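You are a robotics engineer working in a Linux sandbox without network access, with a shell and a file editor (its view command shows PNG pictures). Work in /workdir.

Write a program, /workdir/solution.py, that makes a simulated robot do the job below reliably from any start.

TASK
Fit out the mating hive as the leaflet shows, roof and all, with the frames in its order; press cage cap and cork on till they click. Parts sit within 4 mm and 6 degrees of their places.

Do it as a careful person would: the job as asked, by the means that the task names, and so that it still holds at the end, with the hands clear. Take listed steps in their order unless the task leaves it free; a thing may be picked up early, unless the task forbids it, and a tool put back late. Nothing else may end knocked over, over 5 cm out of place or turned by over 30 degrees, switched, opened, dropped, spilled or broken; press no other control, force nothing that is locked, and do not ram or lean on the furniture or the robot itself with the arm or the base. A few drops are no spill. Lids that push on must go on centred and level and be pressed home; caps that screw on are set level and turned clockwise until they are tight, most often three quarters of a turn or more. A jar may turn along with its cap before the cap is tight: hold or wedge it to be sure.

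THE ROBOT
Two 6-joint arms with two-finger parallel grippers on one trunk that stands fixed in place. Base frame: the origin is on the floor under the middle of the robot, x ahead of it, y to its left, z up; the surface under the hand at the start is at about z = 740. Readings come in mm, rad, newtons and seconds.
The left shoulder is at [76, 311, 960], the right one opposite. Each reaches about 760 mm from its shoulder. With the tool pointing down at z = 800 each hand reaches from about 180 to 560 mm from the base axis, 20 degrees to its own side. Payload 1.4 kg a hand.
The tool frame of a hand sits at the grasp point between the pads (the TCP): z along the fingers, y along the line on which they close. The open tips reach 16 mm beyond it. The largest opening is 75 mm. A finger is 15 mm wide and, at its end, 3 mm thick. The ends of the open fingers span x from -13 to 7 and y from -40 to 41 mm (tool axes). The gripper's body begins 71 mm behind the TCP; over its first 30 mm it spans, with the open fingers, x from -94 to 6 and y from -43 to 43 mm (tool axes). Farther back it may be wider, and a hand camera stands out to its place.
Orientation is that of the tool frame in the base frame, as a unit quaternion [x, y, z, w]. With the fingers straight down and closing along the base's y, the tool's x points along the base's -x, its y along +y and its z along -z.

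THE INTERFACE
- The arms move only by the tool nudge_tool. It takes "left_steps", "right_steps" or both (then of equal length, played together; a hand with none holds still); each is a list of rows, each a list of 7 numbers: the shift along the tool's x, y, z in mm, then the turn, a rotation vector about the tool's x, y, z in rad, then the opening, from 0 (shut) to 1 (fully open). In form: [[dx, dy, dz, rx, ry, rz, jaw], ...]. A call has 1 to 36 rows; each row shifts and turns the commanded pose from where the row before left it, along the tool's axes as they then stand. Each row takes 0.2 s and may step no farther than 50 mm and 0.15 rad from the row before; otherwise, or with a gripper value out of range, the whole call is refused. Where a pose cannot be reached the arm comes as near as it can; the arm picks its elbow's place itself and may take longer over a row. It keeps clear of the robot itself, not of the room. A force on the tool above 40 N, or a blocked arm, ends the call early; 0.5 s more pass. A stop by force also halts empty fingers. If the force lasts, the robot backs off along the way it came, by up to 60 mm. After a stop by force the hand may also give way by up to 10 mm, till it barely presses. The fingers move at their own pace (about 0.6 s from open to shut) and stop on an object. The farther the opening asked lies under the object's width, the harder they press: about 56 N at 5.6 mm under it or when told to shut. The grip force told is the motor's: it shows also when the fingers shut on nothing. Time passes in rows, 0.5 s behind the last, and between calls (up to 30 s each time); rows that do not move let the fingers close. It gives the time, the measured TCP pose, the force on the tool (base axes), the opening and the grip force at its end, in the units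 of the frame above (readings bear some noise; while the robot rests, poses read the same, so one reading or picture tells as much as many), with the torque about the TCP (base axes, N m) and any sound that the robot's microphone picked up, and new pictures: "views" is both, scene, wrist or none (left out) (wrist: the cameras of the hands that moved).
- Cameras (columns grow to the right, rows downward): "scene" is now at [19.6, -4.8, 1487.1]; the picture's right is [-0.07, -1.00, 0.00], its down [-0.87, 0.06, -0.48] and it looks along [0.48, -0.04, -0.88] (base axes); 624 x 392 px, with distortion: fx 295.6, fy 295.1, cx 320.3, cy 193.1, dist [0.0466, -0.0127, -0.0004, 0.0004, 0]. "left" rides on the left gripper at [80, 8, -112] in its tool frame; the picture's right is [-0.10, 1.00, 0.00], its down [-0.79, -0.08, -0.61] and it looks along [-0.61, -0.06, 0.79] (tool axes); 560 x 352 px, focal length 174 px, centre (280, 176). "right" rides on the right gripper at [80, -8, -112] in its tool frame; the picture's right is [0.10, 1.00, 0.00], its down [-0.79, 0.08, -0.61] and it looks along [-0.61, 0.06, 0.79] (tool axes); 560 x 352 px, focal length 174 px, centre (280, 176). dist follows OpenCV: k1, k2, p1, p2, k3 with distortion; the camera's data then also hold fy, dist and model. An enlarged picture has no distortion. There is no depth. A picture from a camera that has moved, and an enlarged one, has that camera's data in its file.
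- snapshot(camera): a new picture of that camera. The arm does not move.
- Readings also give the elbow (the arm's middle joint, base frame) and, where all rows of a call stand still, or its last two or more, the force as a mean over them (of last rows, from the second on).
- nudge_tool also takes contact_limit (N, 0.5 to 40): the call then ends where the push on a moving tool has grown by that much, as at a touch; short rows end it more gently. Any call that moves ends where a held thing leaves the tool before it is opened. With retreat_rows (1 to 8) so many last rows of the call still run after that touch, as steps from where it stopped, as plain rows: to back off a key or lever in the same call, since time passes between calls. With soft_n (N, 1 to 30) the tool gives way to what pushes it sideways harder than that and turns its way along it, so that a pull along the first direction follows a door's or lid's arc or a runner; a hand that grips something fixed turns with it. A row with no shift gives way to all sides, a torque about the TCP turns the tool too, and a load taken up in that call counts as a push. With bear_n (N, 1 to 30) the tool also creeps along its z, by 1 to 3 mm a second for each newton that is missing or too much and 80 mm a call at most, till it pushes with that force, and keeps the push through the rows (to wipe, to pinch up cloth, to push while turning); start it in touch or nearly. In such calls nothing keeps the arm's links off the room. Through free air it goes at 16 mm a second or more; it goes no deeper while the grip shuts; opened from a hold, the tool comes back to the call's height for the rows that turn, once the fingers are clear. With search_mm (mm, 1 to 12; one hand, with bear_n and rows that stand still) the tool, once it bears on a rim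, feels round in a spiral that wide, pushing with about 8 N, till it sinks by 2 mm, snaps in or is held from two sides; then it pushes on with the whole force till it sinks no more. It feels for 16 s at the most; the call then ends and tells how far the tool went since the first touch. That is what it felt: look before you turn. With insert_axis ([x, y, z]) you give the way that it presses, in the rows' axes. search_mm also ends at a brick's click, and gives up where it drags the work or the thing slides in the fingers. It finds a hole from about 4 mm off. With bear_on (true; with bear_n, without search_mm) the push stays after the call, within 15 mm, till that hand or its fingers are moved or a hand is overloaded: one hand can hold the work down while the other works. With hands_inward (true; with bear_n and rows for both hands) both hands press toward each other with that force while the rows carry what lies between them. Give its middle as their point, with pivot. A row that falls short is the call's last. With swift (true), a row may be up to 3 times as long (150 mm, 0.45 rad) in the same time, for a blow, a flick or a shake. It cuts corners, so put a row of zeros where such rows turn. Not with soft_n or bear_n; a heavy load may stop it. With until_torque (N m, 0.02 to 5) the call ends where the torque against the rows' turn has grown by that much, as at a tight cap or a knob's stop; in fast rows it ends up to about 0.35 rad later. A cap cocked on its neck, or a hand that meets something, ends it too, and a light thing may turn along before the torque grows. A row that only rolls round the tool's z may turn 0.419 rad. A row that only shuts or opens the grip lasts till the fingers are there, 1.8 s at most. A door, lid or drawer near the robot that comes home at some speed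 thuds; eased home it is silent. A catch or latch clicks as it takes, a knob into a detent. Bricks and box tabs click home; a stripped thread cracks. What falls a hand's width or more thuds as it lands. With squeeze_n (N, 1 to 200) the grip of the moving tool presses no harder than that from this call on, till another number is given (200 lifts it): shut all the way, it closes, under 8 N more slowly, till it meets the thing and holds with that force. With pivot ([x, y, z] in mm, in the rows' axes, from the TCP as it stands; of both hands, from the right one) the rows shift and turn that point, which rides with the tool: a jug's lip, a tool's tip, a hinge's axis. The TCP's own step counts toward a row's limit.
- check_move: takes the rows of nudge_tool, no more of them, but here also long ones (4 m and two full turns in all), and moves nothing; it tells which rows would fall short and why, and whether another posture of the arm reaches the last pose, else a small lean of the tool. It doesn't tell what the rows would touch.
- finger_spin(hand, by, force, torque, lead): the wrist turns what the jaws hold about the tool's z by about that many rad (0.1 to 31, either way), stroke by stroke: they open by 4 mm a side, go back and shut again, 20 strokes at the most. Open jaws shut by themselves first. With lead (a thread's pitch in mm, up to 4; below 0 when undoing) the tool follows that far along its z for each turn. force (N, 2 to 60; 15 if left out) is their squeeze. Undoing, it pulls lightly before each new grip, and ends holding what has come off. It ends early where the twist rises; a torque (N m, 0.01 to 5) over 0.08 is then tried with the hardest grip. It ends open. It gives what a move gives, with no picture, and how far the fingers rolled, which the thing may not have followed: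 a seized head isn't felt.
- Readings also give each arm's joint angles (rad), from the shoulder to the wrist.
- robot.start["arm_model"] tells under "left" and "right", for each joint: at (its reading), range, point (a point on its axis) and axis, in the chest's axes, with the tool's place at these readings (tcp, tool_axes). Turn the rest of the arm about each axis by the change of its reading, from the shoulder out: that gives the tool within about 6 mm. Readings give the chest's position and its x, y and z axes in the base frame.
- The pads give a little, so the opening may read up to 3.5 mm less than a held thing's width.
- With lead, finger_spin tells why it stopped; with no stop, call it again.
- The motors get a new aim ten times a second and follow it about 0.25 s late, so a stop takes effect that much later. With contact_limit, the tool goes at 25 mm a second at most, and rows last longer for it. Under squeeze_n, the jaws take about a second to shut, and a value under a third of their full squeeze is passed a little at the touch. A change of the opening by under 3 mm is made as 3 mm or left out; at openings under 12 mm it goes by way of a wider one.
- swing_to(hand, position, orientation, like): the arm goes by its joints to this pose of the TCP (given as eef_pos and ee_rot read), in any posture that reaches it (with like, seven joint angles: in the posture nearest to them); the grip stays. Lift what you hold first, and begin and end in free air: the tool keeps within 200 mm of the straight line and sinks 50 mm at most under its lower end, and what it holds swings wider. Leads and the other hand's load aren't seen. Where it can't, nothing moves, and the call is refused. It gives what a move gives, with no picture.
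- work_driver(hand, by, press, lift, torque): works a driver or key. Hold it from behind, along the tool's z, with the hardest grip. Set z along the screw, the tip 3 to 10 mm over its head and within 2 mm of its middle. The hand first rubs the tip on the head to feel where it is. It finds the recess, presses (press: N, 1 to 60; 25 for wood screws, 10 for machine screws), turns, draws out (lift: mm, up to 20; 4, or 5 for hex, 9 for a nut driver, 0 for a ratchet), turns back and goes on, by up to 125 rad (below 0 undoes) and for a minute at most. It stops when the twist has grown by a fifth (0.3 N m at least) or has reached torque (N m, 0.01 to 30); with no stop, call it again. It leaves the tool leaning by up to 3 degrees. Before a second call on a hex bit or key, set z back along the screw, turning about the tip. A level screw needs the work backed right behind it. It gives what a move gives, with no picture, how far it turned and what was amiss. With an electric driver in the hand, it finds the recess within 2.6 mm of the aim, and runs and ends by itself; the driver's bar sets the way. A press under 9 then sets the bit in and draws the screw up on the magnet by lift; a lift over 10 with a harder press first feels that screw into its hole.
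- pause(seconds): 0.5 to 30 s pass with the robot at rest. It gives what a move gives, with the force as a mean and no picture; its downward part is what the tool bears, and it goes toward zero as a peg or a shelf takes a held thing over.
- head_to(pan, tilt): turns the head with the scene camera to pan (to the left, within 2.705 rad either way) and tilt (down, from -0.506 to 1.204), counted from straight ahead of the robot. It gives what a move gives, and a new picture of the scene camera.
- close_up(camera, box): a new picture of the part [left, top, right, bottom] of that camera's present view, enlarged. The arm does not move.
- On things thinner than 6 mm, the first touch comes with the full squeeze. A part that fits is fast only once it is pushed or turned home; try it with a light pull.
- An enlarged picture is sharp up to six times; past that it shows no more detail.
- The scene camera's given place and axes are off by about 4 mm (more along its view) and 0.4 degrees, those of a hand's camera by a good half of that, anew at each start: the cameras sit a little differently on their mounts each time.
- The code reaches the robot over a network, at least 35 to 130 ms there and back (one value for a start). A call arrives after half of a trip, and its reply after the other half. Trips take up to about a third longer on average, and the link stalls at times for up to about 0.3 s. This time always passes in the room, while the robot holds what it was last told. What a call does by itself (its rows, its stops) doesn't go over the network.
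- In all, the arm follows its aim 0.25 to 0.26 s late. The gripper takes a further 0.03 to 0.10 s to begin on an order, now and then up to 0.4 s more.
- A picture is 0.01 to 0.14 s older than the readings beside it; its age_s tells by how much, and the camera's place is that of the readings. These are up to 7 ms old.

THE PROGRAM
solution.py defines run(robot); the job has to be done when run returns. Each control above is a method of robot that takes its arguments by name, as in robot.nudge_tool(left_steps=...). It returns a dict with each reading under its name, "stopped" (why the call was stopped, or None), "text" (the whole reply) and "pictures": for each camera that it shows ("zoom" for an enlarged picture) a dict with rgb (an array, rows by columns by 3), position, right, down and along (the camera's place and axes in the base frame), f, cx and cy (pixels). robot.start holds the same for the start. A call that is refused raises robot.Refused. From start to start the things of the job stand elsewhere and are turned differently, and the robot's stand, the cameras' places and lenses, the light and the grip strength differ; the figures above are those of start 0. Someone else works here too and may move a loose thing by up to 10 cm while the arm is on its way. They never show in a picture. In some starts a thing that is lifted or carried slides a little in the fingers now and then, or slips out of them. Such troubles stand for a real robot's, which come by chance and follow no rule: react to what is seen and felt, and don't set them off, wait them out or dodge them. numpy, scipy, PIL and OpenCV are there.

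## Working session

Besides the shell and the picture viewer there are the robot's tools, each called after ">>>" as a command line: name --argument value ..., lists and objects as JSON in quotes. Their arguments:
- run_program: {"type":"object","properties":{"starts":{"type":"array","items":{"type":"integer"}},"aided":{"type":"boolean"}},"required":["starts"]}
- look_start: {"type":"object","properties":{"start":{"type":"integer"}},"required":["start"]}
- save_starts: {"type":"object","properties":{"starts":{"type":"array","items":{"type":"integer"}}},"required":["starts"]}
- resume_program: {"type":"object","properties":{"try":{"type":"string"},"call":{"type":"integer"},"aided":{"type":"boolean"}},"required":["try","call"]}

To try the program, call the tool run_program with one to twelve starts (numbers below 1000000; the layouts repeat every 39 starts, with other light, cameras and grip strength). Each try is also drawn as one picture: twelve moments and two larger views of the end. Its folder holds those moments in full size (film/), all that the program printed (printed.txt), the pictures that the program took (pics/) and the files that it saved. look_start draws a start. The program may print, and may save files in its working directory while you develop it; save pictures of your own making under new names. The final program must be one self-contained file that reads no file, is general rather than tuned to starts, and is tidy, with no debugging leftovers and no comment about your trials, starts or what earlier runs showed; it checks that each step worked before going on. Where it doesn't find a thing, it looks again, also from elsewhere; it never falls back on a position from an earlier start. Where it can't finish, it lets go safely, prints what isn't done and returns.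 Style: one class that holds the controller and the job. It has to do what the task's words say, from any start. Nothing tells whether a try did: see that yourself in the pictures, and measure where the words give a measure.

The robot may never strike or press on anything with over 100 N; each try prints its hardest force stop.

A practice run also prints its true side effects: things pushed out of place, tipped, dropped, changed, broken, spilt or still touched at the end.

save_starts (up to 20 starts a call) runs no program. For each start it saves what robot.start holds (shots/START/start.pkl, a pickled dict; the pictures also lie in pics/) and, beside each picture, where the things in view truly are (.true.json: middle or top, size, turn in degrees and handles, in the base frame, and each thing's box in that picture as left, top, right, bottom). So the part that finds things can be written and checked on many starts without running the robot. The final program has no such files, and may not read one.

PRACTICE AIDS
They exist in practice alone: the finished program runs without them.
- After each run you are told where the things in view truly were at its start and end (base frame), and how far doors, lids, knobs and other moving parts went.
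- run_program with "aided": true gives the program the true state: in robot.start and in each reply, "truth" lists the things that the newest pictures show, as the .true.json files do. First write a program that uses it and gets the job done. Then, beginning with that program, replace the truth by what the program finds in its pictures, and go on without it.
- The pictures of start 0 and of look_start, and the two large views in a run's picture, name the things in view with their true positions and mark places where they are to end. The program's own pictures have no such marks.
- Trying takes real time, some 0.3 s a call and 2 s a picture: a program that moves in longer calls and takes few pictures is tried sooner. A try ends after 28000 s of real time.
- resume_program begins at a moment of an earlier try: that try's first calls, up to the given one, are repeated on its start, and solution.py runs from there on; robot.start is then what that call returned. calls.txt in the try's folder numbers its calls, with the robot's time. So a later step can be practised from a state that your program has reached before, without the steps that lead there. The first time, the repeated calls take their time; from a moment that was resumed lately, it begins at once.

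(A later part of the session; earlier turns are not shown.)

```bash
cd /workdir && cat src/10_geometry.py src/20_arm.py src/35_steps.py src/60_plan.py
```

```text
"""Fits out a mating hive with two arms.

Every part is known by its shape. The cameras find the shapes, a planner picks grasps and paths
that keep clear of them, and each step is checked in pictures before the next one begins.
Lengths are in mm, angles in rad, poses are 4x4 matrices (often stacked).
"""
from contextlib import contextmanager
from functools import cache, partial
from heapq import heappop, heappush
from itertools import islice, permutations, product
from types import SimpleNamespace as Record

import cv2
import numpy as np
from scipy.linalg import expm
from scipy.sparse import csr_matrix
from scipy.sparse.csgraph import dijkstra
from scipy.spatial import ConvexHull
from scipy.spatial.transform import Rotation

X, Y, Z = np.eye(3)
DEG = np.pi / 180
TABLE = 740.0


# ---------------------------------------------------------------- poses

def pose(place=(0, 0, 0), turn=(0, 0, 0)):
    """Pose from a position and a rotation vector."""
    place, turn = np.broadcast_arrays(np.asarray(place, float), np.asarray(turn, float))
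    out = np.zeros(place.shape[:-1] + (4, 4))
    out[..., :3, :3] = Rotation.from_rotvec(turn.reshape(-1, 3).copy()).as_matrix().reshape(place.shape + (3,))
    out[..., :3, 3] = place
    out[..., 3, 3] = 1
    return out


def spin(axis, angle):
    return pose(turn=np.multiply.outer(angle, axis))


def frame_of(place, y_axis, z_axis):
    """Pose from its position and two of its axes."""
    z_axis = unit(z_axis)
    x_axis = unit(np.cross(y_axis, z_axis))
    out = pose(place)
    out[:3, :3] = np.c_[x_axis, np.cross(z_axis, x_axis), z_axis]
    return out


def unit(vector):
    return vector / (np.linalg.norm(vector, axis=-1, keepdims=True) + 1e-12)


def inverse(at):
    return np.linalg.inv(at)


def carry(at, points):
    """Points given in a frame, as seen from outside it."""
    return np.asarray(points) @ np.swapaxes(at[..., :3, :3], -1, -2) + (
        at[..., None, :3, 3] if np.ndim(points) > 1 else at[..., :3, 3])


def turn_of(at):
    return Rotation.from_matrix(at[..., :3, :3]).as_rotvec()


def heading(at):
    return np.arctan2(at[..., 1, 0], at[..., 0, 0])


def wrap(angle):
    return (angle + np.pi) % (2 * np.pi) - np.pi


def between(start, end, share):
    """Poses part of the way from one pose to another."""
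    share = np.asarray(share)[..., None]
    out = start @ pose(turn=share * turn_of(inverse(start) @ end))
    out[..., :3, 3] = start[:3, 3] + share * (end[:3, 3] - start[:3, 3])
    return out


def freedoms(at, spreads):
    """Twists (base axes, as columns) for shifts along and turns about a frame's axes, each of its spread."""
    axes = at[:3, :3]
    twists = np.block([[axes, np.cross(at[:3, 3], axes.T).T], [np.zeros((3, 3)), axes]]) * spreads
    return twists[:, np.asarray(spreads) > 0]


def motion(twist):
    rate = np.zeros((4, 4))
    rate[:3, :3], rate[:3, 3] = np.cross(twist[3:], np.eye(3)).T, twist[:3]
    return expm(rate)


# ---------------------------------------------------------------- the arms

SIDE = {"left": 1, "right": -1}
OTHER = {"left": "right", "right": "left"}
UPPER_ARM, FOREARM, WRIST_LINK, ELBOW_CRANK = 264.0, 252.25, 74.0, 0.24
WRIST_TO_TCP = np.array([44, 0, 166.3])
JOINT_LOW = np.array([-2.5, -1.536, 0.035, -1.536, -1.536, -2.059])
JOINT_HIGH = np.array([2.5, 2.059, 3.054, 1.536, 1.536, 2.059])
FULL_OPENING = 75.0


def shoulder(hand):
    return np.array([60, 300 * SIDE[hand], 960.0])


def arm_points(hand, q):
    """Shoulder, elbow and the two wrist joints for joint angles (yaw, shoulder, elbow, pitch, lean, roll)."""
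    upper = np.pi / 2 - q[..., 1]
    slopes = np.stack([0 * upper, upper, upper + ELBOW_CRANK - q[..., 2], upper - q[..., 2] - q[..., 3]], -1)
    lengths = np.array([20, UPPER_ARM, FOREARM, WRIST_LINK])
    out, up = np.cumsum(lengths * np.cos(slopes), -1), np.cumsum(lengths * np.sin(slopes), -1)
    return shoulder(hand) + np.stack([out * np.cos(q[..., :1]), out * np.sin(q[..., :1]), up], -1)


def forward(hand, q):
    """Tool pose for joint angles."""
    at = (spin(Z, q[..., 0]) @ spin(Y, q[..., 1] + q[..., 2] + q[..., 3] - np.pi) @ spin(X, q[..., 4])
          @ spin(Y, np.pi) @ spin(Z, q[..., 5]))
    at[..., :3, 3] = arm_points(hand, q)[..., 3, :] + at[..., :3, :3] @ WRIST_TO_TCP
    return at


def solve(hand, at):
    """Joint angles for a tool pose, and the room (rad) they leave to the nearest limit; below 0 if out of reach."""
    axes = at[..., :3, :3]
    wrist = at[..., :3, 3] - axes @ WRIST_TO_TCP - shoulder(hand)
    yaw = np.arctan2(wrist[..., 1], wrist[..., 0])
    cos, sin = np.cos(yaw)[..., None], np.sin(yaw)[..., None]
    ahead, aside = cos * axes[..., 0, :] + sin * axes[..., 1, :], cos * axes[..., 1, :] - sin * axes[..., 0, :]
    slope = np.arctan2(axes[..., 2, 2], ahead[..., 2])
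    out = np.hypot(wrist[..., 0], wrist[..., 1]) - 20 - WRIST_LINK * np.cos(slope)
    up = wrist[..., 2] - WRIST_LINK * np.sin(slope)
    stretch = (out ** 2 + up ** 2 - UPPER_ARM ** 2 - FOREARM ** 2) / (2 * UPPER_ARM * FOREARM)
    bend = np.arccos(stretch.clip(-1, 1))
    upper = np.arctan2(up, out) + np.arctan2(FOREARM * np.sin(bend), UPPER_ARM + FOREARM * np.cos(bend))
    q = np.stack([yaw, np.pi / 2 - upper, bend + ELBOW_CRANK, wrap(upper - bend - ELBOW_CRANK - slope),
                  np.arcsin(aside[..., 2].clip(-1, 1)), np.arctan2(aside[..., 0], aside[..., 1])], -1)
    return q, np.minimum(np.minimum(q - JOINT_LOW, JOINT_HIGH - q).min(-1), 1.2 * (1 - stretch))


def joint_twists(hand, q):
    """The twist (base axes, as columns) that each joint gives the tool."""
    at, (base, elbow, pitch, wrist) = forward(hand, q), arm_points(hand, q)
    aside = np.array([-np.sin(q[0]), np.cos(q[0]), 0])
    axes = np.array([Z, aside, aside, aside, np.cross(aside, unit(pitch - wrist)), at[:3, 2]])
    return np.c_[np.cross([shoulder(hand), base, elbow, pitch, wrist, wrist], axes), axes].T


FINGER = [(x, z, radius) for z, radius, xs in (
    (14.5, 1.5, (4.5, 0, -4.5)), (7, 2, (4, -4, -13)), (-1, 2.7, (3.5, -5, -14, -22)), (-10, 4.2, (2, -9, -20, -30)),
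    (-21, 6.8, (0, -13, -26, -39)), (-33, 9.5, (-3, -20, -37, -54)), (-48, 12, (-5, -24, -44, -64, -84))) for x in xs]
HAND = np.array([(x, side * radius, z, radius) for x, z, radius in FINGER for side in (1, -1)]
                + [(x, y, -69, 14) for x in (-6, -31, -57, -82) for y in (-30, 0, 30)]
                + [(-44, 0, z, 32) for z in (-100, -135, -166)] + [(x, 0, -117, 9) for x in (0, 20, 40, 60)]
                + [(-82, 0, -92, 16), (81, 8, -116, 18)], float)
PARTING = np.outer(np.r_[[0.5, -0.5] * len(FINGER), np.zeros(len(HAND) - 2 * len(FINGER))], [0, 1, 0, 0])


def hand_balls(hand, opening):
    """Balls (x, y, z, radius; tool axes) that fill the fingers, the gripper's body and its camera."""
    return (HAND + np.multiply.outer(opening, PARTING)) * [1, SIDE[hand], 1, 1]


def arm_balls(hand, q):
    """Balls (base frame) that fill the links from the shoulder to the wrist, and the motor that stands out there."""
    points = arm_points(hand, q)
    aside = np.stack([-np.sin(q[..., 0]), np.cos(q[..., 0]), 0 * q[..., 0]], -1)
    motor = points[..., 3, :] + 68 * np.cross(aside, unit(points[..., 2, :] - points[..., 3, :]))
    points = np.concatenate([points, motor[..., None, :]], -2)
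    along = [(0, 0.3, 42), (0, 0.55, 42), (0, 0.8, 42), (0, 1, 48), (1, 0.2, 45), (1, 0.4, 42), (1, 0.6, 40),
             (1, 0.8, 38), (1, 1, 42), (2, 0.6, 38), (3, 0.5, 36), (3, 1, 38)]
    link, share, radius = (np.array(column) for column in zip(*along))
    middle = points[..., link, :] + share[:, None] * (points[..., link + 1, :] - points[..., link, :])
    return np.concatenate([middle, np.broadcast_to(radius[:, None], middle.shape[:-1] + (1,))], -1)


def carry_balls(at, balls):
    middle = carry(at, balls[..., :3])
    return np.concatenate([middle, np.broadcast_to(balls[..., 3:], middle.shape[:-1] + (1,))], -1)


# ---------------------------------------------------------------- the leaflet's steps

def step(name, base, place, way, gates, push=4, kind=None, sag=0, lag=5.5, play=4.5, guide=None, creeps=(0,), centred=False):
    """A part and its seat on a base.

    way lists offsets from the seat, from where the part is let go outward. At a gate, given by its number
    on the way, a point of the part is about to enter something: the base, or first a guide. An offset may also
    hold a turn (degrees) about that point. push (N) brings the part home. A part that stays behind its aim by
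    more than lag has caught on something. It may seem to sit beside its seat by play, which is small for
    the parts that nothing holds in place; those are also centred before they are let go. creeps tells how far out
    of its seat a part may be found later on.
    """
    rows, point = np.array([np.r_[row, np.zeros(6 - len(row))] for row in way]), gates[min(gates)]
    mouth, seat = rows[min(gates), :3], pose(place, sag * DEG * X)
    outward = np.sign(mouth) * (np.abs(mouth) == np.abs(mouth).max())
    return Record(name=name, kind=kind or name, base=base, seat=seat, haunts=pose(np.outer(creeps, outward)) @ seat,
                  way=pose(place + rows[:, :3] + point, rows[:, 3:] * DEG) @ pose(-point), gates=gates, guide=guide,
                  outward=outward, depth=np.abs(mouth).max(), push=push, lag=lag, play=play, centred=centred)


def upward(*heights):
    return np.outer(heights, Z)


def frame_step(name, x, **options):
    return step(name, "box", (x, 0, 37), upward(0, 18, 103, 116), {1: 84 * Z, 2: 0 * Z}, **options)


CLICKING_PUSH = 25
STEPS = [
    # Their slots are tight, so these two go in by one corner, which finds the slot's walls before they are squared.
    step("landing board", "box", (0, -80.5, 6.4),
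         [(0, 0, 0), (0.5, -30, 0.7), (2.5, -37, 1.5, 0, 0, 4), (-2.5, -37.5, 5.5, -12, 0, 4), (-2.5, -37.5, -3, -12, 0, 4),
          (-2.5, -48, -3, -12, 0, 4), (-2.5, -58, 0, -6, 0, 2), (0, -60, 24)], {5: 39.5 * Y + 9 * Z}, 5,
         sag=1.2, play=2.6, creeps=(0, 11, 22)),
    # The fingers that pick the guard up leave it leaning in the mouth of its guides; its handle takes it home.
    step("guard", "box", (0, -81, 26),
         [(0, 1.7, 27, 14, 0, 0), (0.5, 1.7, 30.5, 14, 0, 0), (3, 1.7, 35, 14, 9, 0), (-3.5, 1.7, 35.5, 14, 9, 0),
          (-3.5, 1.7, 48, 14, 9, 0), (-5, -10, 55, 14, 6, 0), (-5, -28, 63, 14, 3, 0)], {4: 0 * Z}, 10, lag=7.5),
    frame_step("foundation frame", -80.2),
    frame_step("brood frame", -45.8),
    frame_step("second brood frame", -9.3, kind="brood frame"),
    frame_step("honey frame", 25.1),
    frame_step("feeder", 74.2, play=3, centred=True),
    step("float", "feeder", (0, 0, 3.5), upward(9, 98, 112), {1: 0 * Z}, 0, centred=True),
    step("crown board", "box", (0, 0, 135), upward(0, 6, 25), {1: 0 * Z}, 0, play=2.4, centred=True),
    step("cage", "crown board", (*CAGE_SLOT, PLY - 56), upward(8, 63, 96), {1: 0 * Z}),
    step("cork", "crown board", (*CORK_HOLE, PLY - 8), upward(0, 15, 48), {1: 0 * Z}, CLICKING_PUSH, lag=6.3),
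    step("cap", "cage", (0, 0, 65), upward(0, 15, 40), {1: 0 * Z}, CLICKING_PUSH, lag=6.3),
    step("roof", "box", (0, 0, 127), upward(0, 15, 45, 60), {1: 0 * Z, 2: 0 * Z}, guide="crown board")]
SEATS = {part.name: part.seat for part in STEPS}
RECHECKS = {"float": STEPS[2:7], "cap": STEPS[8:9], "roof": STEPS[:2]}  # what is looked over again after a step


def way_home(part):
    """The way of a part that has already passed its last gate."""
    return np.array([part.seat, *part.way[1:min(part.gates) + 1]])


def off_seat(kind, at, seat):
    """How a part lies off its seat, in the seat's axes: the shift of its middle, and its turn."""
    turns, middle = turn_of(inverse(seat @ likenesses(kind)) @ at), SHAPES[kind].middle
    best = np.linalg.norm(turns, axis=1).argmin()
    return carry(inverse(seat) @ at, middle) - middle, turns[best] * [1, 1, len(turns) < 3]


# ---------------------------------------------------------------- clearances

ROBOT = body("robot", pose())


def gaps(balls, bodies, far=40.0):
    """Distance from each ball to the nearest body, up to a limit."""
    flat = np.array(balls.reshape(-1, 4).T, np.float32, order="C")
    points, radii, least = flat[:3], flat[3], np.full(flat.shape[1], far, np.float32)
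    for thing in bodies:
        form, corners = thing.shape, np.float32(corners_of(thing))[..., None]
        near = np.flatnonzero(np.maximum(corners.min(0) - points, points - corners.max(0)).max(0) < least + radii)
        if len(near):
            local = np.float32(thing.at[:3, :3].T @ (points[:, near] - thing.at[:3, 3:]))
            offsets = np.abs(local[:, None] - np.float32(form.middles.T[..., None]))
            offsets[0, form.round] = np.hypot(offsets[0, form.round], offsets[1, form.round])
            offsets[1, form.round] = 0
            outside = offsets - np.float32(form.halves.T[..., None])
            distance = np.sqrt((np.maximum(outside, 0) ** 2).sum(0)) + np.minimum(outside.max(0), 0)
            least[near] = np.minimum(least[near], distance.min(0) - radii[near])
    return least.reshape(balls.shape[:-1])


def over_table(balls):
    return (balls[..., 2] - balls[..., 3] - TABLE).min(-1)


def off_table(points, ground):
    """How far points reach beyond the lines that bound the table's top."""
    return (points[..., :2] @ ground[:, :2].T + ground[:, 2]).max((-1, -2))


def off_robot(balls):
    """How far the balls stay from where the robot's guard against itself begins."""
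    return gaps(np.concatenate([balls[..., :3], balls[..., 3:].clip(20)], -1), [ROBOT]).min(-1)


@cache
def filling(kind):
    """Balls that fill a thing's outline."""
    form = SHAPES[kind]
    counts = np.ceil(2 * form.half / np.clip(form.half.max() / 3.5, 12, 30)).astype(int)
    cell = form.half / counts
    middles = np.array(list(product(*[np.linspace(-h, h, n) for h, n in zip(form.half - cell, counts)]))) + form.middle
    balls = np.c_[middles, np.full(len(middles), 0.8 * np.linalg.norm(cell))]
    return balls[gaps(balls, [body(kind, pose())]) < 0]


# ---------------------------------------------------------------- grasps

def all_round(middle, width, cost):
    return [(middle, np.array([np.cos(a), np.sin(a), 0]), width, cost) for a in np.arange(6) * np.pi / 6]


# Where the fingers may pinch a thing: the middle, the line of closing, the width, and how poor a hold it is.
FRAME_PINCHES = [((0, 0, 87), X, 19, 0), ((0, 22, 87), X, 19, 1.5), ((0, 67, 89), Z, 10, 5), ((0, 54, 50), X, 19, 6)]
PINCHES = {
    "box": ([((x, 0, 120), X, 14.4, 0) for x in (-111.8, 111.8)]
            + [((x, y, 110), Y, 14.5, 1) for x in (-80, -10, 75) for y in (-72.7, 72.7)]),
    "rack": [((x, 68.5, 89), Y, 11, abs(x) / 60) for x in (-117, -80, -40, 0, 40, 80, 117)],
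    "guard": ([((0, -17, 47), X, 12, 0), ((0, -21, 52), X, 12, 0.5)]
              + [((side * x, -2, z), Y, 4, 0.5) for x, z in ((22, 46), (31, 38), (32, 48)) for side in (1, -1)]),
    "landing board": [((0, -30, 19), X, 14, 0), ((0, -30, 19), Y, 14, 0.3)],
< truncated lines 318-325 >
...), ((0, 0, 6), Z, 12, 1)],
    "cork": [((0, 0, 18), X, 35.6, 0), ((0, 0, 12), Z, 24, 1)],
    "roof": [((0, 0, 57), Y, 17, 0), ((14, 0, 57), Y, 17, 2)]}
PAD = np.array([(x, 0, z, 0) for x in np.arange(-5, 6, 2) for z in np.arange(-5, 16, 2)], float)
SPARE_OPENINGS = np.array([9, 15, 26])
BACKING = pose(np.outer([0, 14, 32, 55], -Z))
HANDS = list(SIDE)
CAMERA_SIGHT = np.array([-0.58, 0, 0.81])
CARE = {"cork": 3, "cage": 1.5, "cap": 1.5}  # how much more a good view counts where these are fitted
DETOUR = 6  # the cost of setting a thing down on its way


@cache
def grasps_of(kind):
    """Tool poses in a thing's own axes that pinch it well; those that its symmetry makes alike share a row."""
    options = []
    for middle, axis, width, cost in PINCHES[kind]:
        for angle, flip, shallow in product(np.arange(30) * 12 * DEG, (1, -1), (1, 6, 10, 13)):
            along = carry(spin(axis, angle), X if axis[2] else Z)
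            options.append((frame_of(middle - shallow * along, flip * axis, along), width, cost))
    tools, widths, costs = (np.array(column) for column in zip(*options))
    itself = [body(kind, pose())]
    own = gaps(carry_balls(tools[:, None] @ BACKING, hand_balls("left", widths[:, None] + 8)), itself, 4.0).min((1, 2))
    pads = PAD + np.multiply.outer(widths[:, None] / 2 - 1.2, [0, 1, 0, 0])
    area = 4 * (gaps(carry_balls(tools, pads), itself, 1.0) < 0).sum(1)
    keep = (own > 2) & (area >= 36)
    tools = likenesses(kind) @ tools[keep, None]
    return Record(tools=tools.reshape(-1, 4, 4), alike=tools.shape[1], care=CARE.get(kind, 0), widths=np.repeat(widths[keep], tools.shape[1]),
                  costs=np.repeat(costs[keep] + (4 - own[keep]) / 2 + 130 / area[keep], tools.shape[1]))


def shun(options, tool):
    """Makes the grasps or strokes dearer that resemble one which has failed."""
    offsets = inverse(tool) @ options.tools
    near = np.exp(-(turn_of(offsets) ** 2).sum(1) / 0.3 ** 2 - (offsets[:, :3, 3] ** 2).sum(1) / 15 ** 2)
    options.costs = options.costs + 3 * np.repeat(near.reshape(-1, options.alike).max(1), options.alike)


def strain(room):
    """The cost of coming close to a joint's limit."""
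    return np.where(room > 0.05, 2 * ((0.3 - room).clip(0) / 0.2) ** 2 + ((0.12 - room).clip(0) / 0.03) ** 2, np.inf)


def crowding(margin):
    """The cost of coming close to another thing."""
    return np.where(margin > 1, ((8 - margin).clip(0) / 4) ** 2 + (3.5 - margin).clip(0) ** 2, np.inf)


def awkwardness(tools):
    """The cost of fingers that lean, and of a camera that looks at them from low down."""
    return 1 + tools[..., 2, 2] + 7 * (0.6 + tools[..., 2, :3] @ CAMERA_SIGHT).clip(0)


def rough_costs(grasps, ways):
    """For each way (poses of a thing, from its rest outward), hand and grasp: a cost that heeds only reach and table."""
    costs, heights = np.full((len(ways), 2, len(grasps.tools)), np.inf), {}
    for row, way in zip(costs, ways):
        level = way[0, 2].round(3).tobytes()
        if level not in heights:
            heights[level] = over_table(carry_balls(way[0] @ grasps.tools, hand_balls("left", grasps.widths + 9)))
        above = np.flatnonzero(heights[level] > 0.5)
        for side, hand in enumerate(HANDS):
            some = above[solve(hand, way[0] @ grasps.tools[above])[1] > 0.05]
            tools = np.array([way[0] @ grasps.tools[some] @ BACKING[-1], *(way[[0, -1], None] @ grasps.tools[some])])
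            row[side, some] = strain(solve(hand, tools)[1].min(0)) + grasps.costs[some] + awkwardness(tools[1])
    return costs


def exact_costs(tools, widths, way, hand, obstacles, doubt):
    """What nearness to other things adds to the cost of some grasps, and the best opening for each; the way may be off by doubt."""
    empty, laden = way[0] @ tools[:, None] @ BACKING, way @ tools[:, None]
    q, room = solve(hand, np.concatenate([empty, laden], 1))
    links = arm_balls(hand, q)[..., 4:, :]

    def hands(poses, spare):
        return carry_balls(poses, hand_balls(hand, widths[:, None] + spare))

    def clearance(balls):
        return gaps(balls, obstacles, 13.0 + doubt).min((1, 2)) - doubt

    margins = np.array([np.minimum(clearance(hands(empty, spare)), spare / 2) for spare in SPARE_OPENINGS])
    margin = np.minimum(margins.max(0), np.minimum(clearance(hands(laden, 0)), clearance(links) - 4))
    balls = np.concatenate([hands(np.concatenate([empty, laden], 1), 9), links], 2)
    own = off_robot(balls).min(1)
    allowed = (own > 3) & (room.min(1) > 0.05) & (over_table(balls[:, :, 2 * len(FINGER):]).min(1) > 6)
    spare = SPARE_OPENINGS[(margins + 0.02 * SPARE_OPENINGS[:, None]).argmax(0)]
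    return np.where(allowed, crowding(margin) + ((40 - own).clip(0) / 10) ** 2, np.inf), widths + spare


def refine(costs, openings, merits, grasps, way, obstacles, doubt=0):
    """Makes the most promising rough costs (by hand and grasp) of a way exact; those then have an opening."""
    for side, hand in enumerate(HANDS):
        if not openings[side].any():
            some = np.flatnonzero(np.isfinite(costs[side]))
            balls = carry_balls(way[0] @ grasps.tools[some], hand_balls(hand, grasps.widths[some] + 9))
            costs[side, some[(gaps(balls, obstacles, 2.0).min(1) < 1) | (off_robot(balls) < 3)]] = np.inf
    merits = np.where(openings > 0, np.inf, costs + merits)
    sides, best = np.unravel_index(np.argsort(merits, axis=None)[:min(30, np.isfinite(merits).sum())], merits.shape)
    for side in set(sides):
        some = best[sides == side]
        extra, openings[side, some] = exact_costs(grasps.tools[some], grasps.widths[some], way, HANDS[side], obstacles, doubt)
        costs[side, some] += extra


def best_hold(grasps, way, obstacles, priors=0.0):
    """The hand and grasp that suit a way best, given what each costs beforehand; None if none will do."""
    costs = rough_costs(grasps, [way])[0] + priors
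    openings = np.zeros_like(costs)
    while np.isfinite(costs).any():
        side, index = np.unravel_index(costs.argmin(), costs.shape)
        if openings[side, index]:
            return Record(hand=HANDS[side], tool=grasps.tools[index], width=grasps.widths[index], leave=way, join=way,
                          openings=[openings[side, index]] * 2, cost=costs[side, index])
        refine(costs, openings, 0, grasps, way, obstacles)
    return None


def choose_moves(grasps, start, goals, stops, obstacles, ground):
    """The best chain of moves that takes a thing from a way to one of the goals, if need be by some stops.

    Each move tells the hand, the grasp, the ways that it leaves and joins, and the opening at both.
    """
    def first_costs(some):
        risks = ((off_table(np.array([way[:1, :3, 3] for way in some]), ground) + 130).clip(0) / 50) ** 2
        return rough_costs(grasps, some).reshape(len(some), -1, grasps.alike) + risks[:, None, None]

    ways, count = [start, *goals], len(grasps.tools)
    ends, costs = np.arange(1, len(ways)), first_costs(ways)
    if len(goals) == 1:
        costs[1] += np.tile(grasps.care * awkwardness(goals[0][0] @ grasps.tools), 2).reshape(costs[1].shape)
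    openings, moves, least = np.zeros_like(costs), None, np.inf

    def best_chain(length):
        layers = [np.array([0])] + [np.arange(ends[-1] + 1, len(ways))] * (length - 1) + [ends]
        least, reached, holding = costs.min(2), [np.zeros(1)], []
        for here, there in zip(layers, layers[1:]):
            holding.append((reached[-1][:, None] + least[here]).min(0))
            reached.append((holding[-1] + least[there]).min(1))
        row, chain = ends[reached[-1].argmin()], []
        for layer, held, before in zip(layers[-2::-1], holding[::-1], reached[-2::-1]):
            hold = (held + least[row]).argmin()
            chain.insert(0, (layer[(before + least[layer, hold]).argmin()], row, hold))
            row = chain[0][0]
        return reached[-1].min(), chain

    def move(source, target, hold):
        options = [hold * grasps.alike + costs[row, hold].argmin() for row in (source, target)]
        first, second = (grasps.tools[option % count] for option in options)
        return Record(hand=HANDS[options[0] // count], tool=first, width=grasps.widths[options[0] % count],
                      leave=ways[source], join=ways[target] @ second @ inverse(first),
                      openings=[openings[row].ravel()[option] for row, option in zip((source, target), options)],
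                      cost=costs[[source, target], hold].min(1).sum())

    for length in (1, 2, 3) if goals else ():
        if moves and least < costs[0].min() + costs[ends].min() + (DETOUR + 2.5) * (length - 1):
            break
        if length == 2:
            more = stops() if np.isfinite(costs[0]).any() and np.isfinite(costs[1:]).any() else []
            if not more:
                break
            ways, costs = ways + more, np.r_[costs, first_costs(more)]
            openings = np.r_[openings, np.zeros_like(costs[-len(more):])]
        for _ in range(120):
            total, chain = best_chain(length)
            if total + DETOUR * (length - 1) >= least:
                break
            unsure = [(row, other) for *rows, hold in chain for row, other in (rows, rows[::-1])
                      if not openings[row, hold, costs[row, hold].argmin()]]
            if not unsure:
                moves, least = [move(*link) for link in chain], total + DETOUR * (length - 1)
            for row, other in unsure:
                merits = np.repeat(costs[other].min(1), grasps.alike).reshape(2, count)
                refine(costs[row].reshape(2, count), openings[row].reshape(2, count), merits, grasps, ways[row], obstacles,
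                       4 * (row > ends[-1]))
    return moves


def price(moves):
    return sum(move.cost + DETOUR for move in moves) - DETOUR if moves else np.inf


def lifting_cost(thing, obstacles):
    hold = best_hold(grasps_of(thing.kind), lifting_way(thing.kind, thing.at, obstacles), obstacles)
    return hold.cost if hold else np.inf


def roomiest(tool, hand, opening, obstacles):
    """A pose just beside a grasp, to which the open fingers have the most room on their way."""
    shifts = np.array(list(product(range(-6, 7, 2), range(-3, 4), [0])))
    balls = carry_balls((tool @ pose(shifts))[:, None] @ pose(np.outer(range(0, 33, 4), -Z)), hand_balls(hand, opening))
    margins = np.minimum(gaps(balls, obstacles, 7.0).min((1, 2)), over_table(balls).min(1) + 3)
    return tool @ pose(shifts[np.argmax(margins - 0.3 * np.linalg.norm(shifts, axis=1))])


def lifting_way(kind, at, obstacles):
    """Poses straight up from a thing's rest till it is clear of what stands around it."""
    heights = np.arange(30, 160, 14)
    clear = gaps(carry_balls(pose(np.outer(heights, Z)) @ at, filling(kind)), obstacles).min(1) > 5
    return pose(np.outer(np.linspace(0, heights[clear.argmax()], 4), Z)) @ at


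def free_stops(kind, rest, obstacles, kept_clear, ground):
    """Ways to set a thing down in one of its rests where the table is free."""
    spots = np.array(list(product(np.arange(230, 700, 20), np.arange(-660, 661, 20), [0])))
    turned = spin(Z, np.arange(0, full_turn(kind, rest), 30 * DEG)) @ rest
    balls = carry_balls(pose(spots)[:, None] @ turned, filling(kind))
    room = np.minimum(gaps(balls, obstacles, 60.0).min(-1), gaps(balls, kept_clear, 60.0).min(-1) + 12)
    reach = np.min([np.abs(np.linalg.norm((spots - shoulder(hand))[:, :2], axis=1) - 400) for hand in HANDS], axis=0)
    merit = np.where((off_table(balls, ground) < -20) & (room > 15), room - (reach[:, None] - 80).clip(0) / 4, -np.inf)
    stops = []
    while np.isfinite(merit).any() and len(stops) < 200:
        best = merit.max(1).argmax()
        stops += [pose(np.outer([0, 12, 30], Z) + spots[best]) @ at for at in turned[np.isfinite(merit[best])]]
        merit[np.linalg.norm(spots - spots[best], axis=1) < 70] = -np.inf
    return stops


# ---------------------------------------------------------------- paths through free air

def span(hand, first, second):
    """A measure (mm) of the way between two postures."""
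    levers = np.array([480, 480, 400, 330, 300, 260])
    return np.linalg.norm((first - second) * levers, axis=-1)


def find_path(hand, start, end, clearance, dice):
    """Postures from start to end whose straight joins keep clear; clearance gives the margin of postures."""
    def clear(firsts, seconds):
        counts = (span(hand, firsts, seconds) / 18).astype(int) + 2
        join = np.repeat(np.arange(len(counts)), counts)
        shares = np.concatenate([np.linspace(0, 1, count) for count in counts])[:, None]
        postures = firsts[join] + shares * (seconds - firsts)[join]
        needed = np.minimum(*(margin + wanted / 140 * span(hand, postures, q) - 1.5 for margin, q in zip(at_ends, (start, end))))
        return np.bincount(join, clearance(postures) < needed.clip(max=wanted)) == 0

    def grow(tree):
        """Adds branches, mostly upward ones, to a list of paths."""
        stems = [tree[k] for k in dice.integers(len(tree), size=100)]
        tips = np.array([stem[-1] for stem in stems])
        tools, wander = forward(hand, tips), dice.uniform(0, 1, (100, 1)) ** 2
        turned = pose(turn=0.45 * wander * dice.normal(size=(100, 3))) @ tools
        turned[:, :3, 3] = tools[:, :3, 3] + 80 * wander * dice.normal(size=(100, 3)) + np.outer(dice.uniform(0, 180, 100), Z)
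        postures, room = solve(hand, turned)
        postures[room < 0.06] = tips[room < 0.06] + 0.15 * dice.normal(size=((room < 0.06).sum(), 6))
        good = (solve(hand, forward(hand, postures))[1] > 0.06) & clear(tips, postures)
        tree += [np.r_[stems[k], postures[[k]]] for k in np.flatnonzero(good)]

    def length(path):
        return span(hand, path[:-1], path[1:]).sum() + 40 * len(path)

    def shortened(path):
        skip = np.flatnonzero(clear(np.tile(path[0], (len(path) - 1, 1)), path[1:])).max(initial=0) + 1
        return np.r_[path[:1], shortened(path[skip:])] if skip < len(path) - 1 else path[[0, -1]]

    at_ends, outs, ins = clearance(np.array([start, end])), [start[None]], [end[None]]
    for wanted in (28, 28, 28, 28, 14, 14, 14, 7, 7, 7, 7, 3, 3, 3):
        firsts, seconds = (np.array([path[-1] for path in tree]) for tree in (outs, ins))
        joins = span(hand, firsts[:, None], seconds)
        totals = np.add.outer(*([length(path) for path in tree] for tree in (outs, ins))) + joins
        some = np.r_[np.argsort(totals, axis=None)[:30], np.argsort(joins, axis=None)[:20], dice.permutation(joins.size)[:25]]
        for batch in np.array_split(sorted(set(some), key=totals.item), len(some) // 15 + 1):
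            first, second = np.unravel_index(batch, totals.shape)
            for k in np.flatnonzero(clear(firsts[first], seconds[second]))[:1]:
                return shortened(np.r_[outs[first[k]], ins[second[k]][::-1]])
        grow(outs)
        grow(ins)
    return None
```

```bash
cd /workdir && cat src/68_control.py src/70_robot.py
```

```text
# ---------------------------------------------------------------- steering a soft arm
# An arm's error has 18 parts: each joint's fixed offset and passing drift, then its camera's shift and turn.

SLACK = np.array([0.25, 1.1, 0.9, 1.1, 0.8, 0.85]) * DEG  # how far friction holds each joint behind its aim
JUMP = np.array([0.1, 0.17, 0.2, 0.27, 0.13, 0.12]) * DEG  # how unevenly each joint slips
MOST_LEAD = 5 * DEG  # how far an aim may run ahead of a joint that is held back
STIFFNESS = np.array([80e3, 80e3, 80e3, 10e3, 10e3, 10e3])  # N mm a rad
DRIFT = 0.4 * DEG
ERROR_SPREADS = np.r_[np.array([1.0, 1.8, 2.0, 2.2, 2.0, 2.2]) * DEG, np.full(6, DRIFT), 2, 2, 2, np.full(3, 0.3 * DEG)]
JOINT_CHOICES = np.array(list(product((0, 1), repeat=6)), float)


def joints_of(reply, hand):
    q, side = reply[hand + "_joint angles"], SIDE[hand]
    return np.array([-side * q[0], q[1], q[3], q[4], side * (q[5] - np.pi / 2), -side * q[6]])


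def new_arm(hand, start):
    q = joints_of(start, hand)
    usual = solve(hand, pose((400, 150 * SIDE[hand], 820), (0, np.pi, 0)))[0]
    tip = np.c_[point_rates(hand, usual, forward(hand, usual)[:3, 3])[:3], np.zeros((3, 12))]
    return Record(hand=hand, q=q, aim=q, slack=SLACK, jump=JUMP, sag=np.zeros(6), jaw=FULL_OPENING, opening=FULL_OPENING,
                  mount=inverse(forward(hand, q)) @ camera_pose(start["pictures"][hand]), error=np.zeros(18),
                  doubt=np.linalg.inv(np.diag(ERROR_SPREADS ** -2.0) + tip.T @ tip / 7 ** 2), table=TABLE_TONE,
                  lens=view_of(start["pictures"][hand], pose()), parked=False, calibrated=False,
                  held=None, width=0.0, grip=None, first_grip=None, origin=None, way_out=[])


def offsets_of(arm):
    return arm.error[:6] + arm.error[6:12]


def tool_of(arm):
    return forward(arm.hand, arm.q + offsets_of(arm))


def eye_of(arm):
    return tool_of(arm) @ arm.mount @ pose(arm.error[12:15], arm.error[15:])


def note_posture(arm, q):
    """Takes new joint readings; the drift of a joint that has moved is no longer known."""
    kept = np.r_[np.ones(6), np.exp(-np.abs(q - arm.q) / 0.15), np.ones(6)]
    arm.q, arm.error = q, arm.error * kept
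    arm.doubt = arm.doubt * np.outer(kept, kept) + np.diag((1 - kept ** 2) * DRIFT ** 2 + (0.015 * ERROR_SPREADS) ** 2)


def eye_play(arm):
    """The twists by which a hand's camera may be off, and the arm's error that goes with each."""
    joints = joint_twists(arm.hand, arm.q + offsets_of(arm))
    rates = np.c_[joints, joints, freedoms(eye_of(arm), np.ones(6))]
    twists = np.linalg.cholesky(rates @ arm.doubt @ rates.T)
    return twists, np.linalg.solve(twists, rates @ arm.doubt).T


def point_rates(hand, q, point):
    """How each joint shifts a point that rides on the tool, and how it turns the tool."""
    twists = joint_twists(hand, q)
    return np.r_[twists[:3] + np.cross(twists[3:].T, point).T, twists[3:]]


def within_limits(aims, margin=0.012):
    return np.clip(aims, np.maximum(JOINT_LOW + margin, [-9, -9, ELBOW_CRANK + 0.1, -9, -9, -9]), JOINT_HIGH - margin)


def postures_for(arm, tools):
    """Postures that bring the TCP to the places of some poses, turned as near to them as the joints allow."""
    reached = tools
    for _ in range(5):
        reached = np.concatenate([reached[..., :3], tools[..., 3:]], -1)
        postures = within_limits(solve(arm.hand, reached)[0] - offsets_of(arm), 0.035) + offsets_of(arm)
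        reached = forward(arm.hand, postures)
    misses = inverse(tools) @ reached
    if np.linalg.norm(misses[:, :3, 3], axis=1).max() > 8 or np.linalg.norm(turn_of(misses), axis=1).max() > 14 * DEG:
        raise RuntimeError(f"the {arm.hand} arm doesn't reach")
    return postures


def rows_through(poses, jaw):
    """Rows for nudge_tool that lead through poses."""
    rows = []
    for start, end in zip(poses, poses[1:]):
        count = int(max(np.linalg.norm(end[:3, 3] - start[:3, 3]) / 48, np.linalg.norm(turn_of(inverse(start) @ end)) / 0.145))
        marks = between(start, end, np.linspace(0, 1, count + 2))
        steps = inverse(marks[:-1]) @ marks[1:]
        rows += np.c_[steps[:, :3, 3], turn_of(steps), np.full(count + 1, jaw / FULL_OPENING)].tolist()
    return rows


def paced(hand, path, speed):
    """A posture for each row along a path, at a speed in mm a row, easing in and out."""
    lengths = np.r_[0, np.cumsum(span(hand, path[:-1], path[1:]) + 1e-6)]
    tools = forward(hand, path)
    travel = max(np.linalg.norm(np.diff(tools[:, :3, 3], axis=0), axis=1).sum(), 0.6 * lengths[-1])
    count = int(travel / speed) + 2
    strides = np.minimum(np.arange(count) + 0.8, np.arange(count)[::-1] + 0.5).clip(max=2.5)
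    marks = np.cumsum(strides) / strides.sum() * lengths[-1]
    return np.array([np.interp(marks, lengths, angles) for angles in path.T]).T


def aims_for(arm, path):
    """Aims that run ahead of a path by as much as friction holds the joints back; and how each joint ends."""
    reached, senses = arm.q, [np.zeros(6)]
    for q in path:
        moved = np.abs(q - reached) > 0.0014
        senses.append(np.where(moved, np.sign(q - reached), senses[-1]))
        reached = np.where(moved, q, reached)
    senses = np.array(senses[1:] + senses[-1:])
    leads = np.where(senses == 0, 0.6 * (arm.aim - arm.q - arm.sag), senses * arm.slack)
    leads[0] *= 0.75
    return np.r_[[arm.q], path] + arm.sag + leads, senses[-1]


def give(hand, q, wrench):
    """How far the aim must lie beyond a posture for the tool to exert a wrench."""
    return wrench @ joint_twists(hand, q) / STIFFNESS


def no_loads(tools):
    return np.zeros((len(tools), 6))


def clicked(heard):
    return "snap" in heard or "click" in heard


def correction(arm, goal, point, weights):
    """The weighted miss of a point on the tool, and the turns and the aim that mend it with the joints that suit best."""
    at = tool_of(arm)
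    miss = weights @ np.r_[carry(goal, point) - carry(at, point), turn_of(goal @ inverse(at))]
    rates = weights @ point_rates(arm.hand, arm.q + offsets_of(arm), carry(at, point))
    chosen = rates * JOINT_CHOICES[:, None]
    turns = np.linalg.solve(np.swapaxes(chosen, 1, 2) @ chosen + 60 * np.eye(6), (miss @ chosen)[..., None])[..., 0]
    senses, lead = np.sign(turns), (arm.aim - arm.q - arm.sag).clip(-MOST_LEAD, MOST_LEAD)
    leads = np.where(senses == 0, 0.6 * lead, np.where(lead * senses > 0.6 * arm.slack, lead, 0.7 * senses * arm.slack))
    aims = arm.q + turns + arm.sag + leads
    possible = turns + (within_limits(aims) - aims) * JOINT_CHOICES
    left = ((miss - possible @ rates.T) ** 2).sum(1) + 0.5 * JOINT_CHOICES @ ((rates * arm.jump) ** 2).sum(0)
    best = 1 + left[1:].argmin()
    return Record(miss=np.linalg.norm(miss), turns=turns[best], aim=aims[best])


def miss_weights(axis, along, radius):
    """Weights for a miss: less along an axis than across it, and a turn counts by how far it moves a radius."""
    weights = np.diag([1.0, 1, 1, radius, radius, radius])
    weights[:3, :3] -= (1 - along) * np.outer(axis, axis)
    return weights


# ---------------------------------------------------------------- the controller and the job

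PARKING = {hand: pose((130, 560 * side, 1000), (0, np.pi, 0)) for hand, side in SIDE.items()}
OVERVIEW = np.array([(300, 640, TABLE), (300, -660, TABLE), (190, 0, TABLE), (800, 0, TABLE + 90)])
TABLE_SPOTS = np.array(list(product(np.arange(230, 830, 25), np.arange(-575.0, 576, 25))))
LARGE = ("box", "roof", "crown board", "leaflet", "foundation frame", "honey frame", "brood frame", "second brood frame",
         "rack", "feeder", "parts block")
SMALL = ("cap", "cork", "landing board", "float", "cage", "guard")
FAIR_STEREO = 0.3
DITHERS = np.array([(0, 0), (-1.6, 0.6), (1.2, -1.1), (-2, -1.3)])  # shifts of the aim along the camera's sight and across it
PARTS = ("box", *(part.name for part in STEPS))
TROUBLES = (RuntimeError, LookupError, ValueError)  # a step has gone wrong, or a plan has nothing to choose from
KINDS = {name: name for name in LARGE + SMALL} | {part.name: part.kind for part in STEPS}


class HiveFitter:
    """Keeps track of the arms and of the things on the table, and fits out the hive.

    A move that goes wrong raises RuntimeError; the job then frees its hands, looks again and plans anew.
    """

    def __init__(self, robot):
        self.robot = robot
        self.arms = {hand: new_arm(hand, robot.start) for hand in HANDS}
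        self.head = None
        self.things = {}
        self.lost = {}
        self.ground = None
        self.at_hand = None
        self.cleared = []
        self.doubted = set()
        self.vacated = {}
        self.poor_stands = []
        self.rack_home = None
        self.clicked = set()
        self.heard = ""
        self.dice = np.random.default_rng(0)
        grasps_of.cache_clear()
        strokes_of.cache_clear()

    def obstacles(self, *but):
        """The known things but for some, and what has been fitted on those."""
        names = {rider.name for thing in but if thing for rider in self.riders(thing)}
        return [thing for thing in self.things.values() if thing.name not in names]

    def riders(self, base):
        """A thing and all that has been fitted on it."""
        return [base] + [rider for thing in self.things.values() if thing.base == base.name for rider in self.riders(thing)]

    def shift(self, thing, at):
        change = at @ inverse(thing.at)
        for rider in self.riders(thing):
            rider.at = change @ rider.at

    def follow(self, arm, grip):
        if arm.held:
            self.shift(arm.held, tool_of(arm) @ grip)

    def forget(self, thing):
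        """Drops what was known of a thing; the arms keep off the place where it was last till it is found."""
        for rider in self.riders(thing):
            del self.things[rider.name]
            self.lost[rider.name] = heap_of(rider, self.obstacles())
            self.clicked.discard(rider.name)

    # ------------------------------------------------------------ moving

    def order(self, control, **arguments):
        """Calls one of the robot's controls and takes in the readings."""
        try:
            reply = getattr(self.robot, control)(**arguments)
        except self.robot.Refused as refusal:
            raise RuntimeError(f"{control} was refused: {refusal}") from refusal
        for hand, arm in self.arms.items():
            if hand + "_opening" in reply:
                note_posture(arm, joints_of(reply, hand))
                arm.opening = reply[hand + "_opening"]
                self.follow(arm, arm.grip)
        self.heard += "".join(line for line in reply.get("text", "").splitlines() if line.startswith("heard"))
        return reply

    def swing(self, arm, aim):
        at = forward(arm.hand, aim)
        self.order("swing_to", hand=arm.hand, position=at[:3, 3].tolist(),
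                   orientation=Rotation.from_matrix(at[:3, :3]).as_quat().tolist())
        arm.aim = aim

    def relax(self, arm):
        """Sets an arm's aim to where it is, so that it presses on nothing."""
        self.swing(arm, within_limits(arm.q + arm.sag))

    def nudge(self, arm, aims, **options):
        aims = within_limits(aims)
        rows = rows_through(forward(arm.hand, np.r_[[arm.aim], aims]), arm.jaw)
        arm.aim, arm.parked = aims[-1], False
        for first in range(0, len(rows), 36):
            reply = self.order("nudge_tool", **{arm.hand + "_steps": rows[first:first + 36]}, **options)
            if reply["stopped"] or "out of reach" in reply["text"]:
                arm.aim = arm.q
                self.relax(arm)
                raise RuntimeError(f"the {arm.hand} arm was {reply['stopped'] or 'short of its aim'}")

    def drive(self, arm, path, speed, loads=None):
        """Leads an arm along postures. loads gives the wrenches for tool poses in touch; in free air it learns its lag."""
        start = arm.q
        path = paced(arm.hand, np.r_[[start], path - offsets_of(arm)], speed)
        aims, senses = aims_for(arm, path)
        if loads:
            path = np.r_[[start], path] + offsets_of(arm)
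            aims += [give(arm.hand, q, wrench) for q, wrench in zip(path, loads(forward(arm.hand, path)))]
        self.nudge(arm, aims)
        if not loads:
            if span(arm.hand, arm.q, path[-1]) > 45 + 35 * bool(arm.held):
                self.relax(arm)
                raise RuntimeError(f"the {arm.hand} arm is held back")
            lag = (arm.aim - arm.q - arm.sag - senses * arm.slack) * (senses * (arm.q - start) > 0.03)
            arm.slack = (arm.slack + 0.1 * senses * lag).clip(0.5 * SLACK, 2 * SLACK)
            arm.sag = arm.sag + (0.5 if arm.held else 0.1) * lag

    def glide(self, arm, poses, speed=12, loads=None):
        """Leads the tool in straight lines through poses."""
        corners = [tool_of(arm), *poses]
        line = np.concatenate([between(a, b, np.linspace(0, 1, 7)[1:]) for a, b in zip(corners, corners[1:])])
        self.drive(arm, postures_for(arm, line), speed, loads)

    def settle(self, arm, goal, point, weights, within, tries=5):
        """Corrects the arm till a point on the tool is where the goal would put it."""
        for _ in range(tries):
            start, mend = arm.q, correction(arm, goal, point, weights)
            if mend.miss < within:
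                return
            self.nudge(arm, [(arm.aim + mend.aim) / 2, mend.aim])
            moved = (arm.q - start) * np.sign(mend.turns)
            arm.jump = np.where(moved > 0.001, np.maximum(JUMP, (arm.jump + moved - np.abs(mend.turns)) / 2), arm.jump)

    def clearance(self, arm, postures):
        """How far an arm and its load would stay, in each of some postures, from all that they must keep off."""
        own, tools = hand_balls(arm.hand, max(arm.opening, arm.jaw)), forward(arm.hand, postures)
        as_read = off_robot(carry_balls(forward(arm.hand, postures - offsets_of(arm)), own))
        if arm.held:
            own = np.r_[own, carry_balls(arm.grip, filling(arm.held.kind))]
        balls = np.concatenate([carry_balls(tools, own), arm_balls(arm.hand, postures)[..., 3:, :]], -2)
        margins = [gaps(balls, [*self.obstacles(arm.held), *self.lost.values()]).min(-1), over_table(balls),
                   off_robot(balls), as_read, (780 - np.abs(balls[..., 1]) - balls[..., 3]).min(-1)]
        if arm.held:
            margins.append(-10 - off_table(carry(tools @ arm.grip, [arm.held.shape.middle]), self.ground))
        return np.min(margins, axis=0)

    def travel(self, arm, goal, opening=None):
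        """Takes the tool through free air to a pose, the other arm out of its way."""
        if goal is not PARKING[arm.hand]:
            self.park(self.arms[OTHER[arm.hand]])
        arm.jaw = arm.jaw if opening is None else min(opening, FULL_OPENING)
        end, clearance = postures_for(arm, goal[None])[0], partial(self.clearance, arm)
        for _ in range(3):
            path = find_path(arm.hand, arm.q + offsets_of(arm), end, clearance, self.dice)
            if path is not None:
                return self.thread(arm, np.concatenate([np.linspace(a, b, 13)[1:] for a, b in zip(path, path[1:])]))
            if not self.edge_away(arm):
                break
        raise RuntimeError(f"the {arm.hand} arm finds no way")

    def thread(self, arm, path):
        """Leads an arm along a path; before a narrow end it looks where it truly is, and slows down."""
        margins, speed = self.clearance(arm, path), 26 if arm.held else 34
        roomy = np.flatnonzero(margins > 18)
        if margins[-1] < 10 and len(roomy):
            self.drive(arm, path[:roomy[-1] + 1], speed)
            self.look(arm)
            path, speed = path[roomy[-1] + 1:], 12
        self.drive(arm, path, speed)

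    def edge_away(self, arm):
        """Moves an arm a little, to where it has more room; tells whether there is such a place."""
        start = arm.q + offsets_of(arm)
        nearby = within_limits(arm.q + 0.05 * self.dice.normal(size=(500, 6)), 0.05) + offsets_of(arm)
        margins = self.clearance(arm, np.linspace(start, nearby, 4))
        best = margins.sum(0).argmax()
        if margins[-1, best] < margins[0, best] + 2:
            return False
        self.drive(arm, nearby[[best]], 6, no_loads)
        return True

    def park(self, arm):
        if not arm.parked:
            self.travel(arm, PARKING[arm.hand])
            arm.parked = True

    def set_jaws(self, arm, opening):
        arm.jaw = min(opening, FULL_OPENING)
        self.nudge(arm, [arm.aim] * 2)
```

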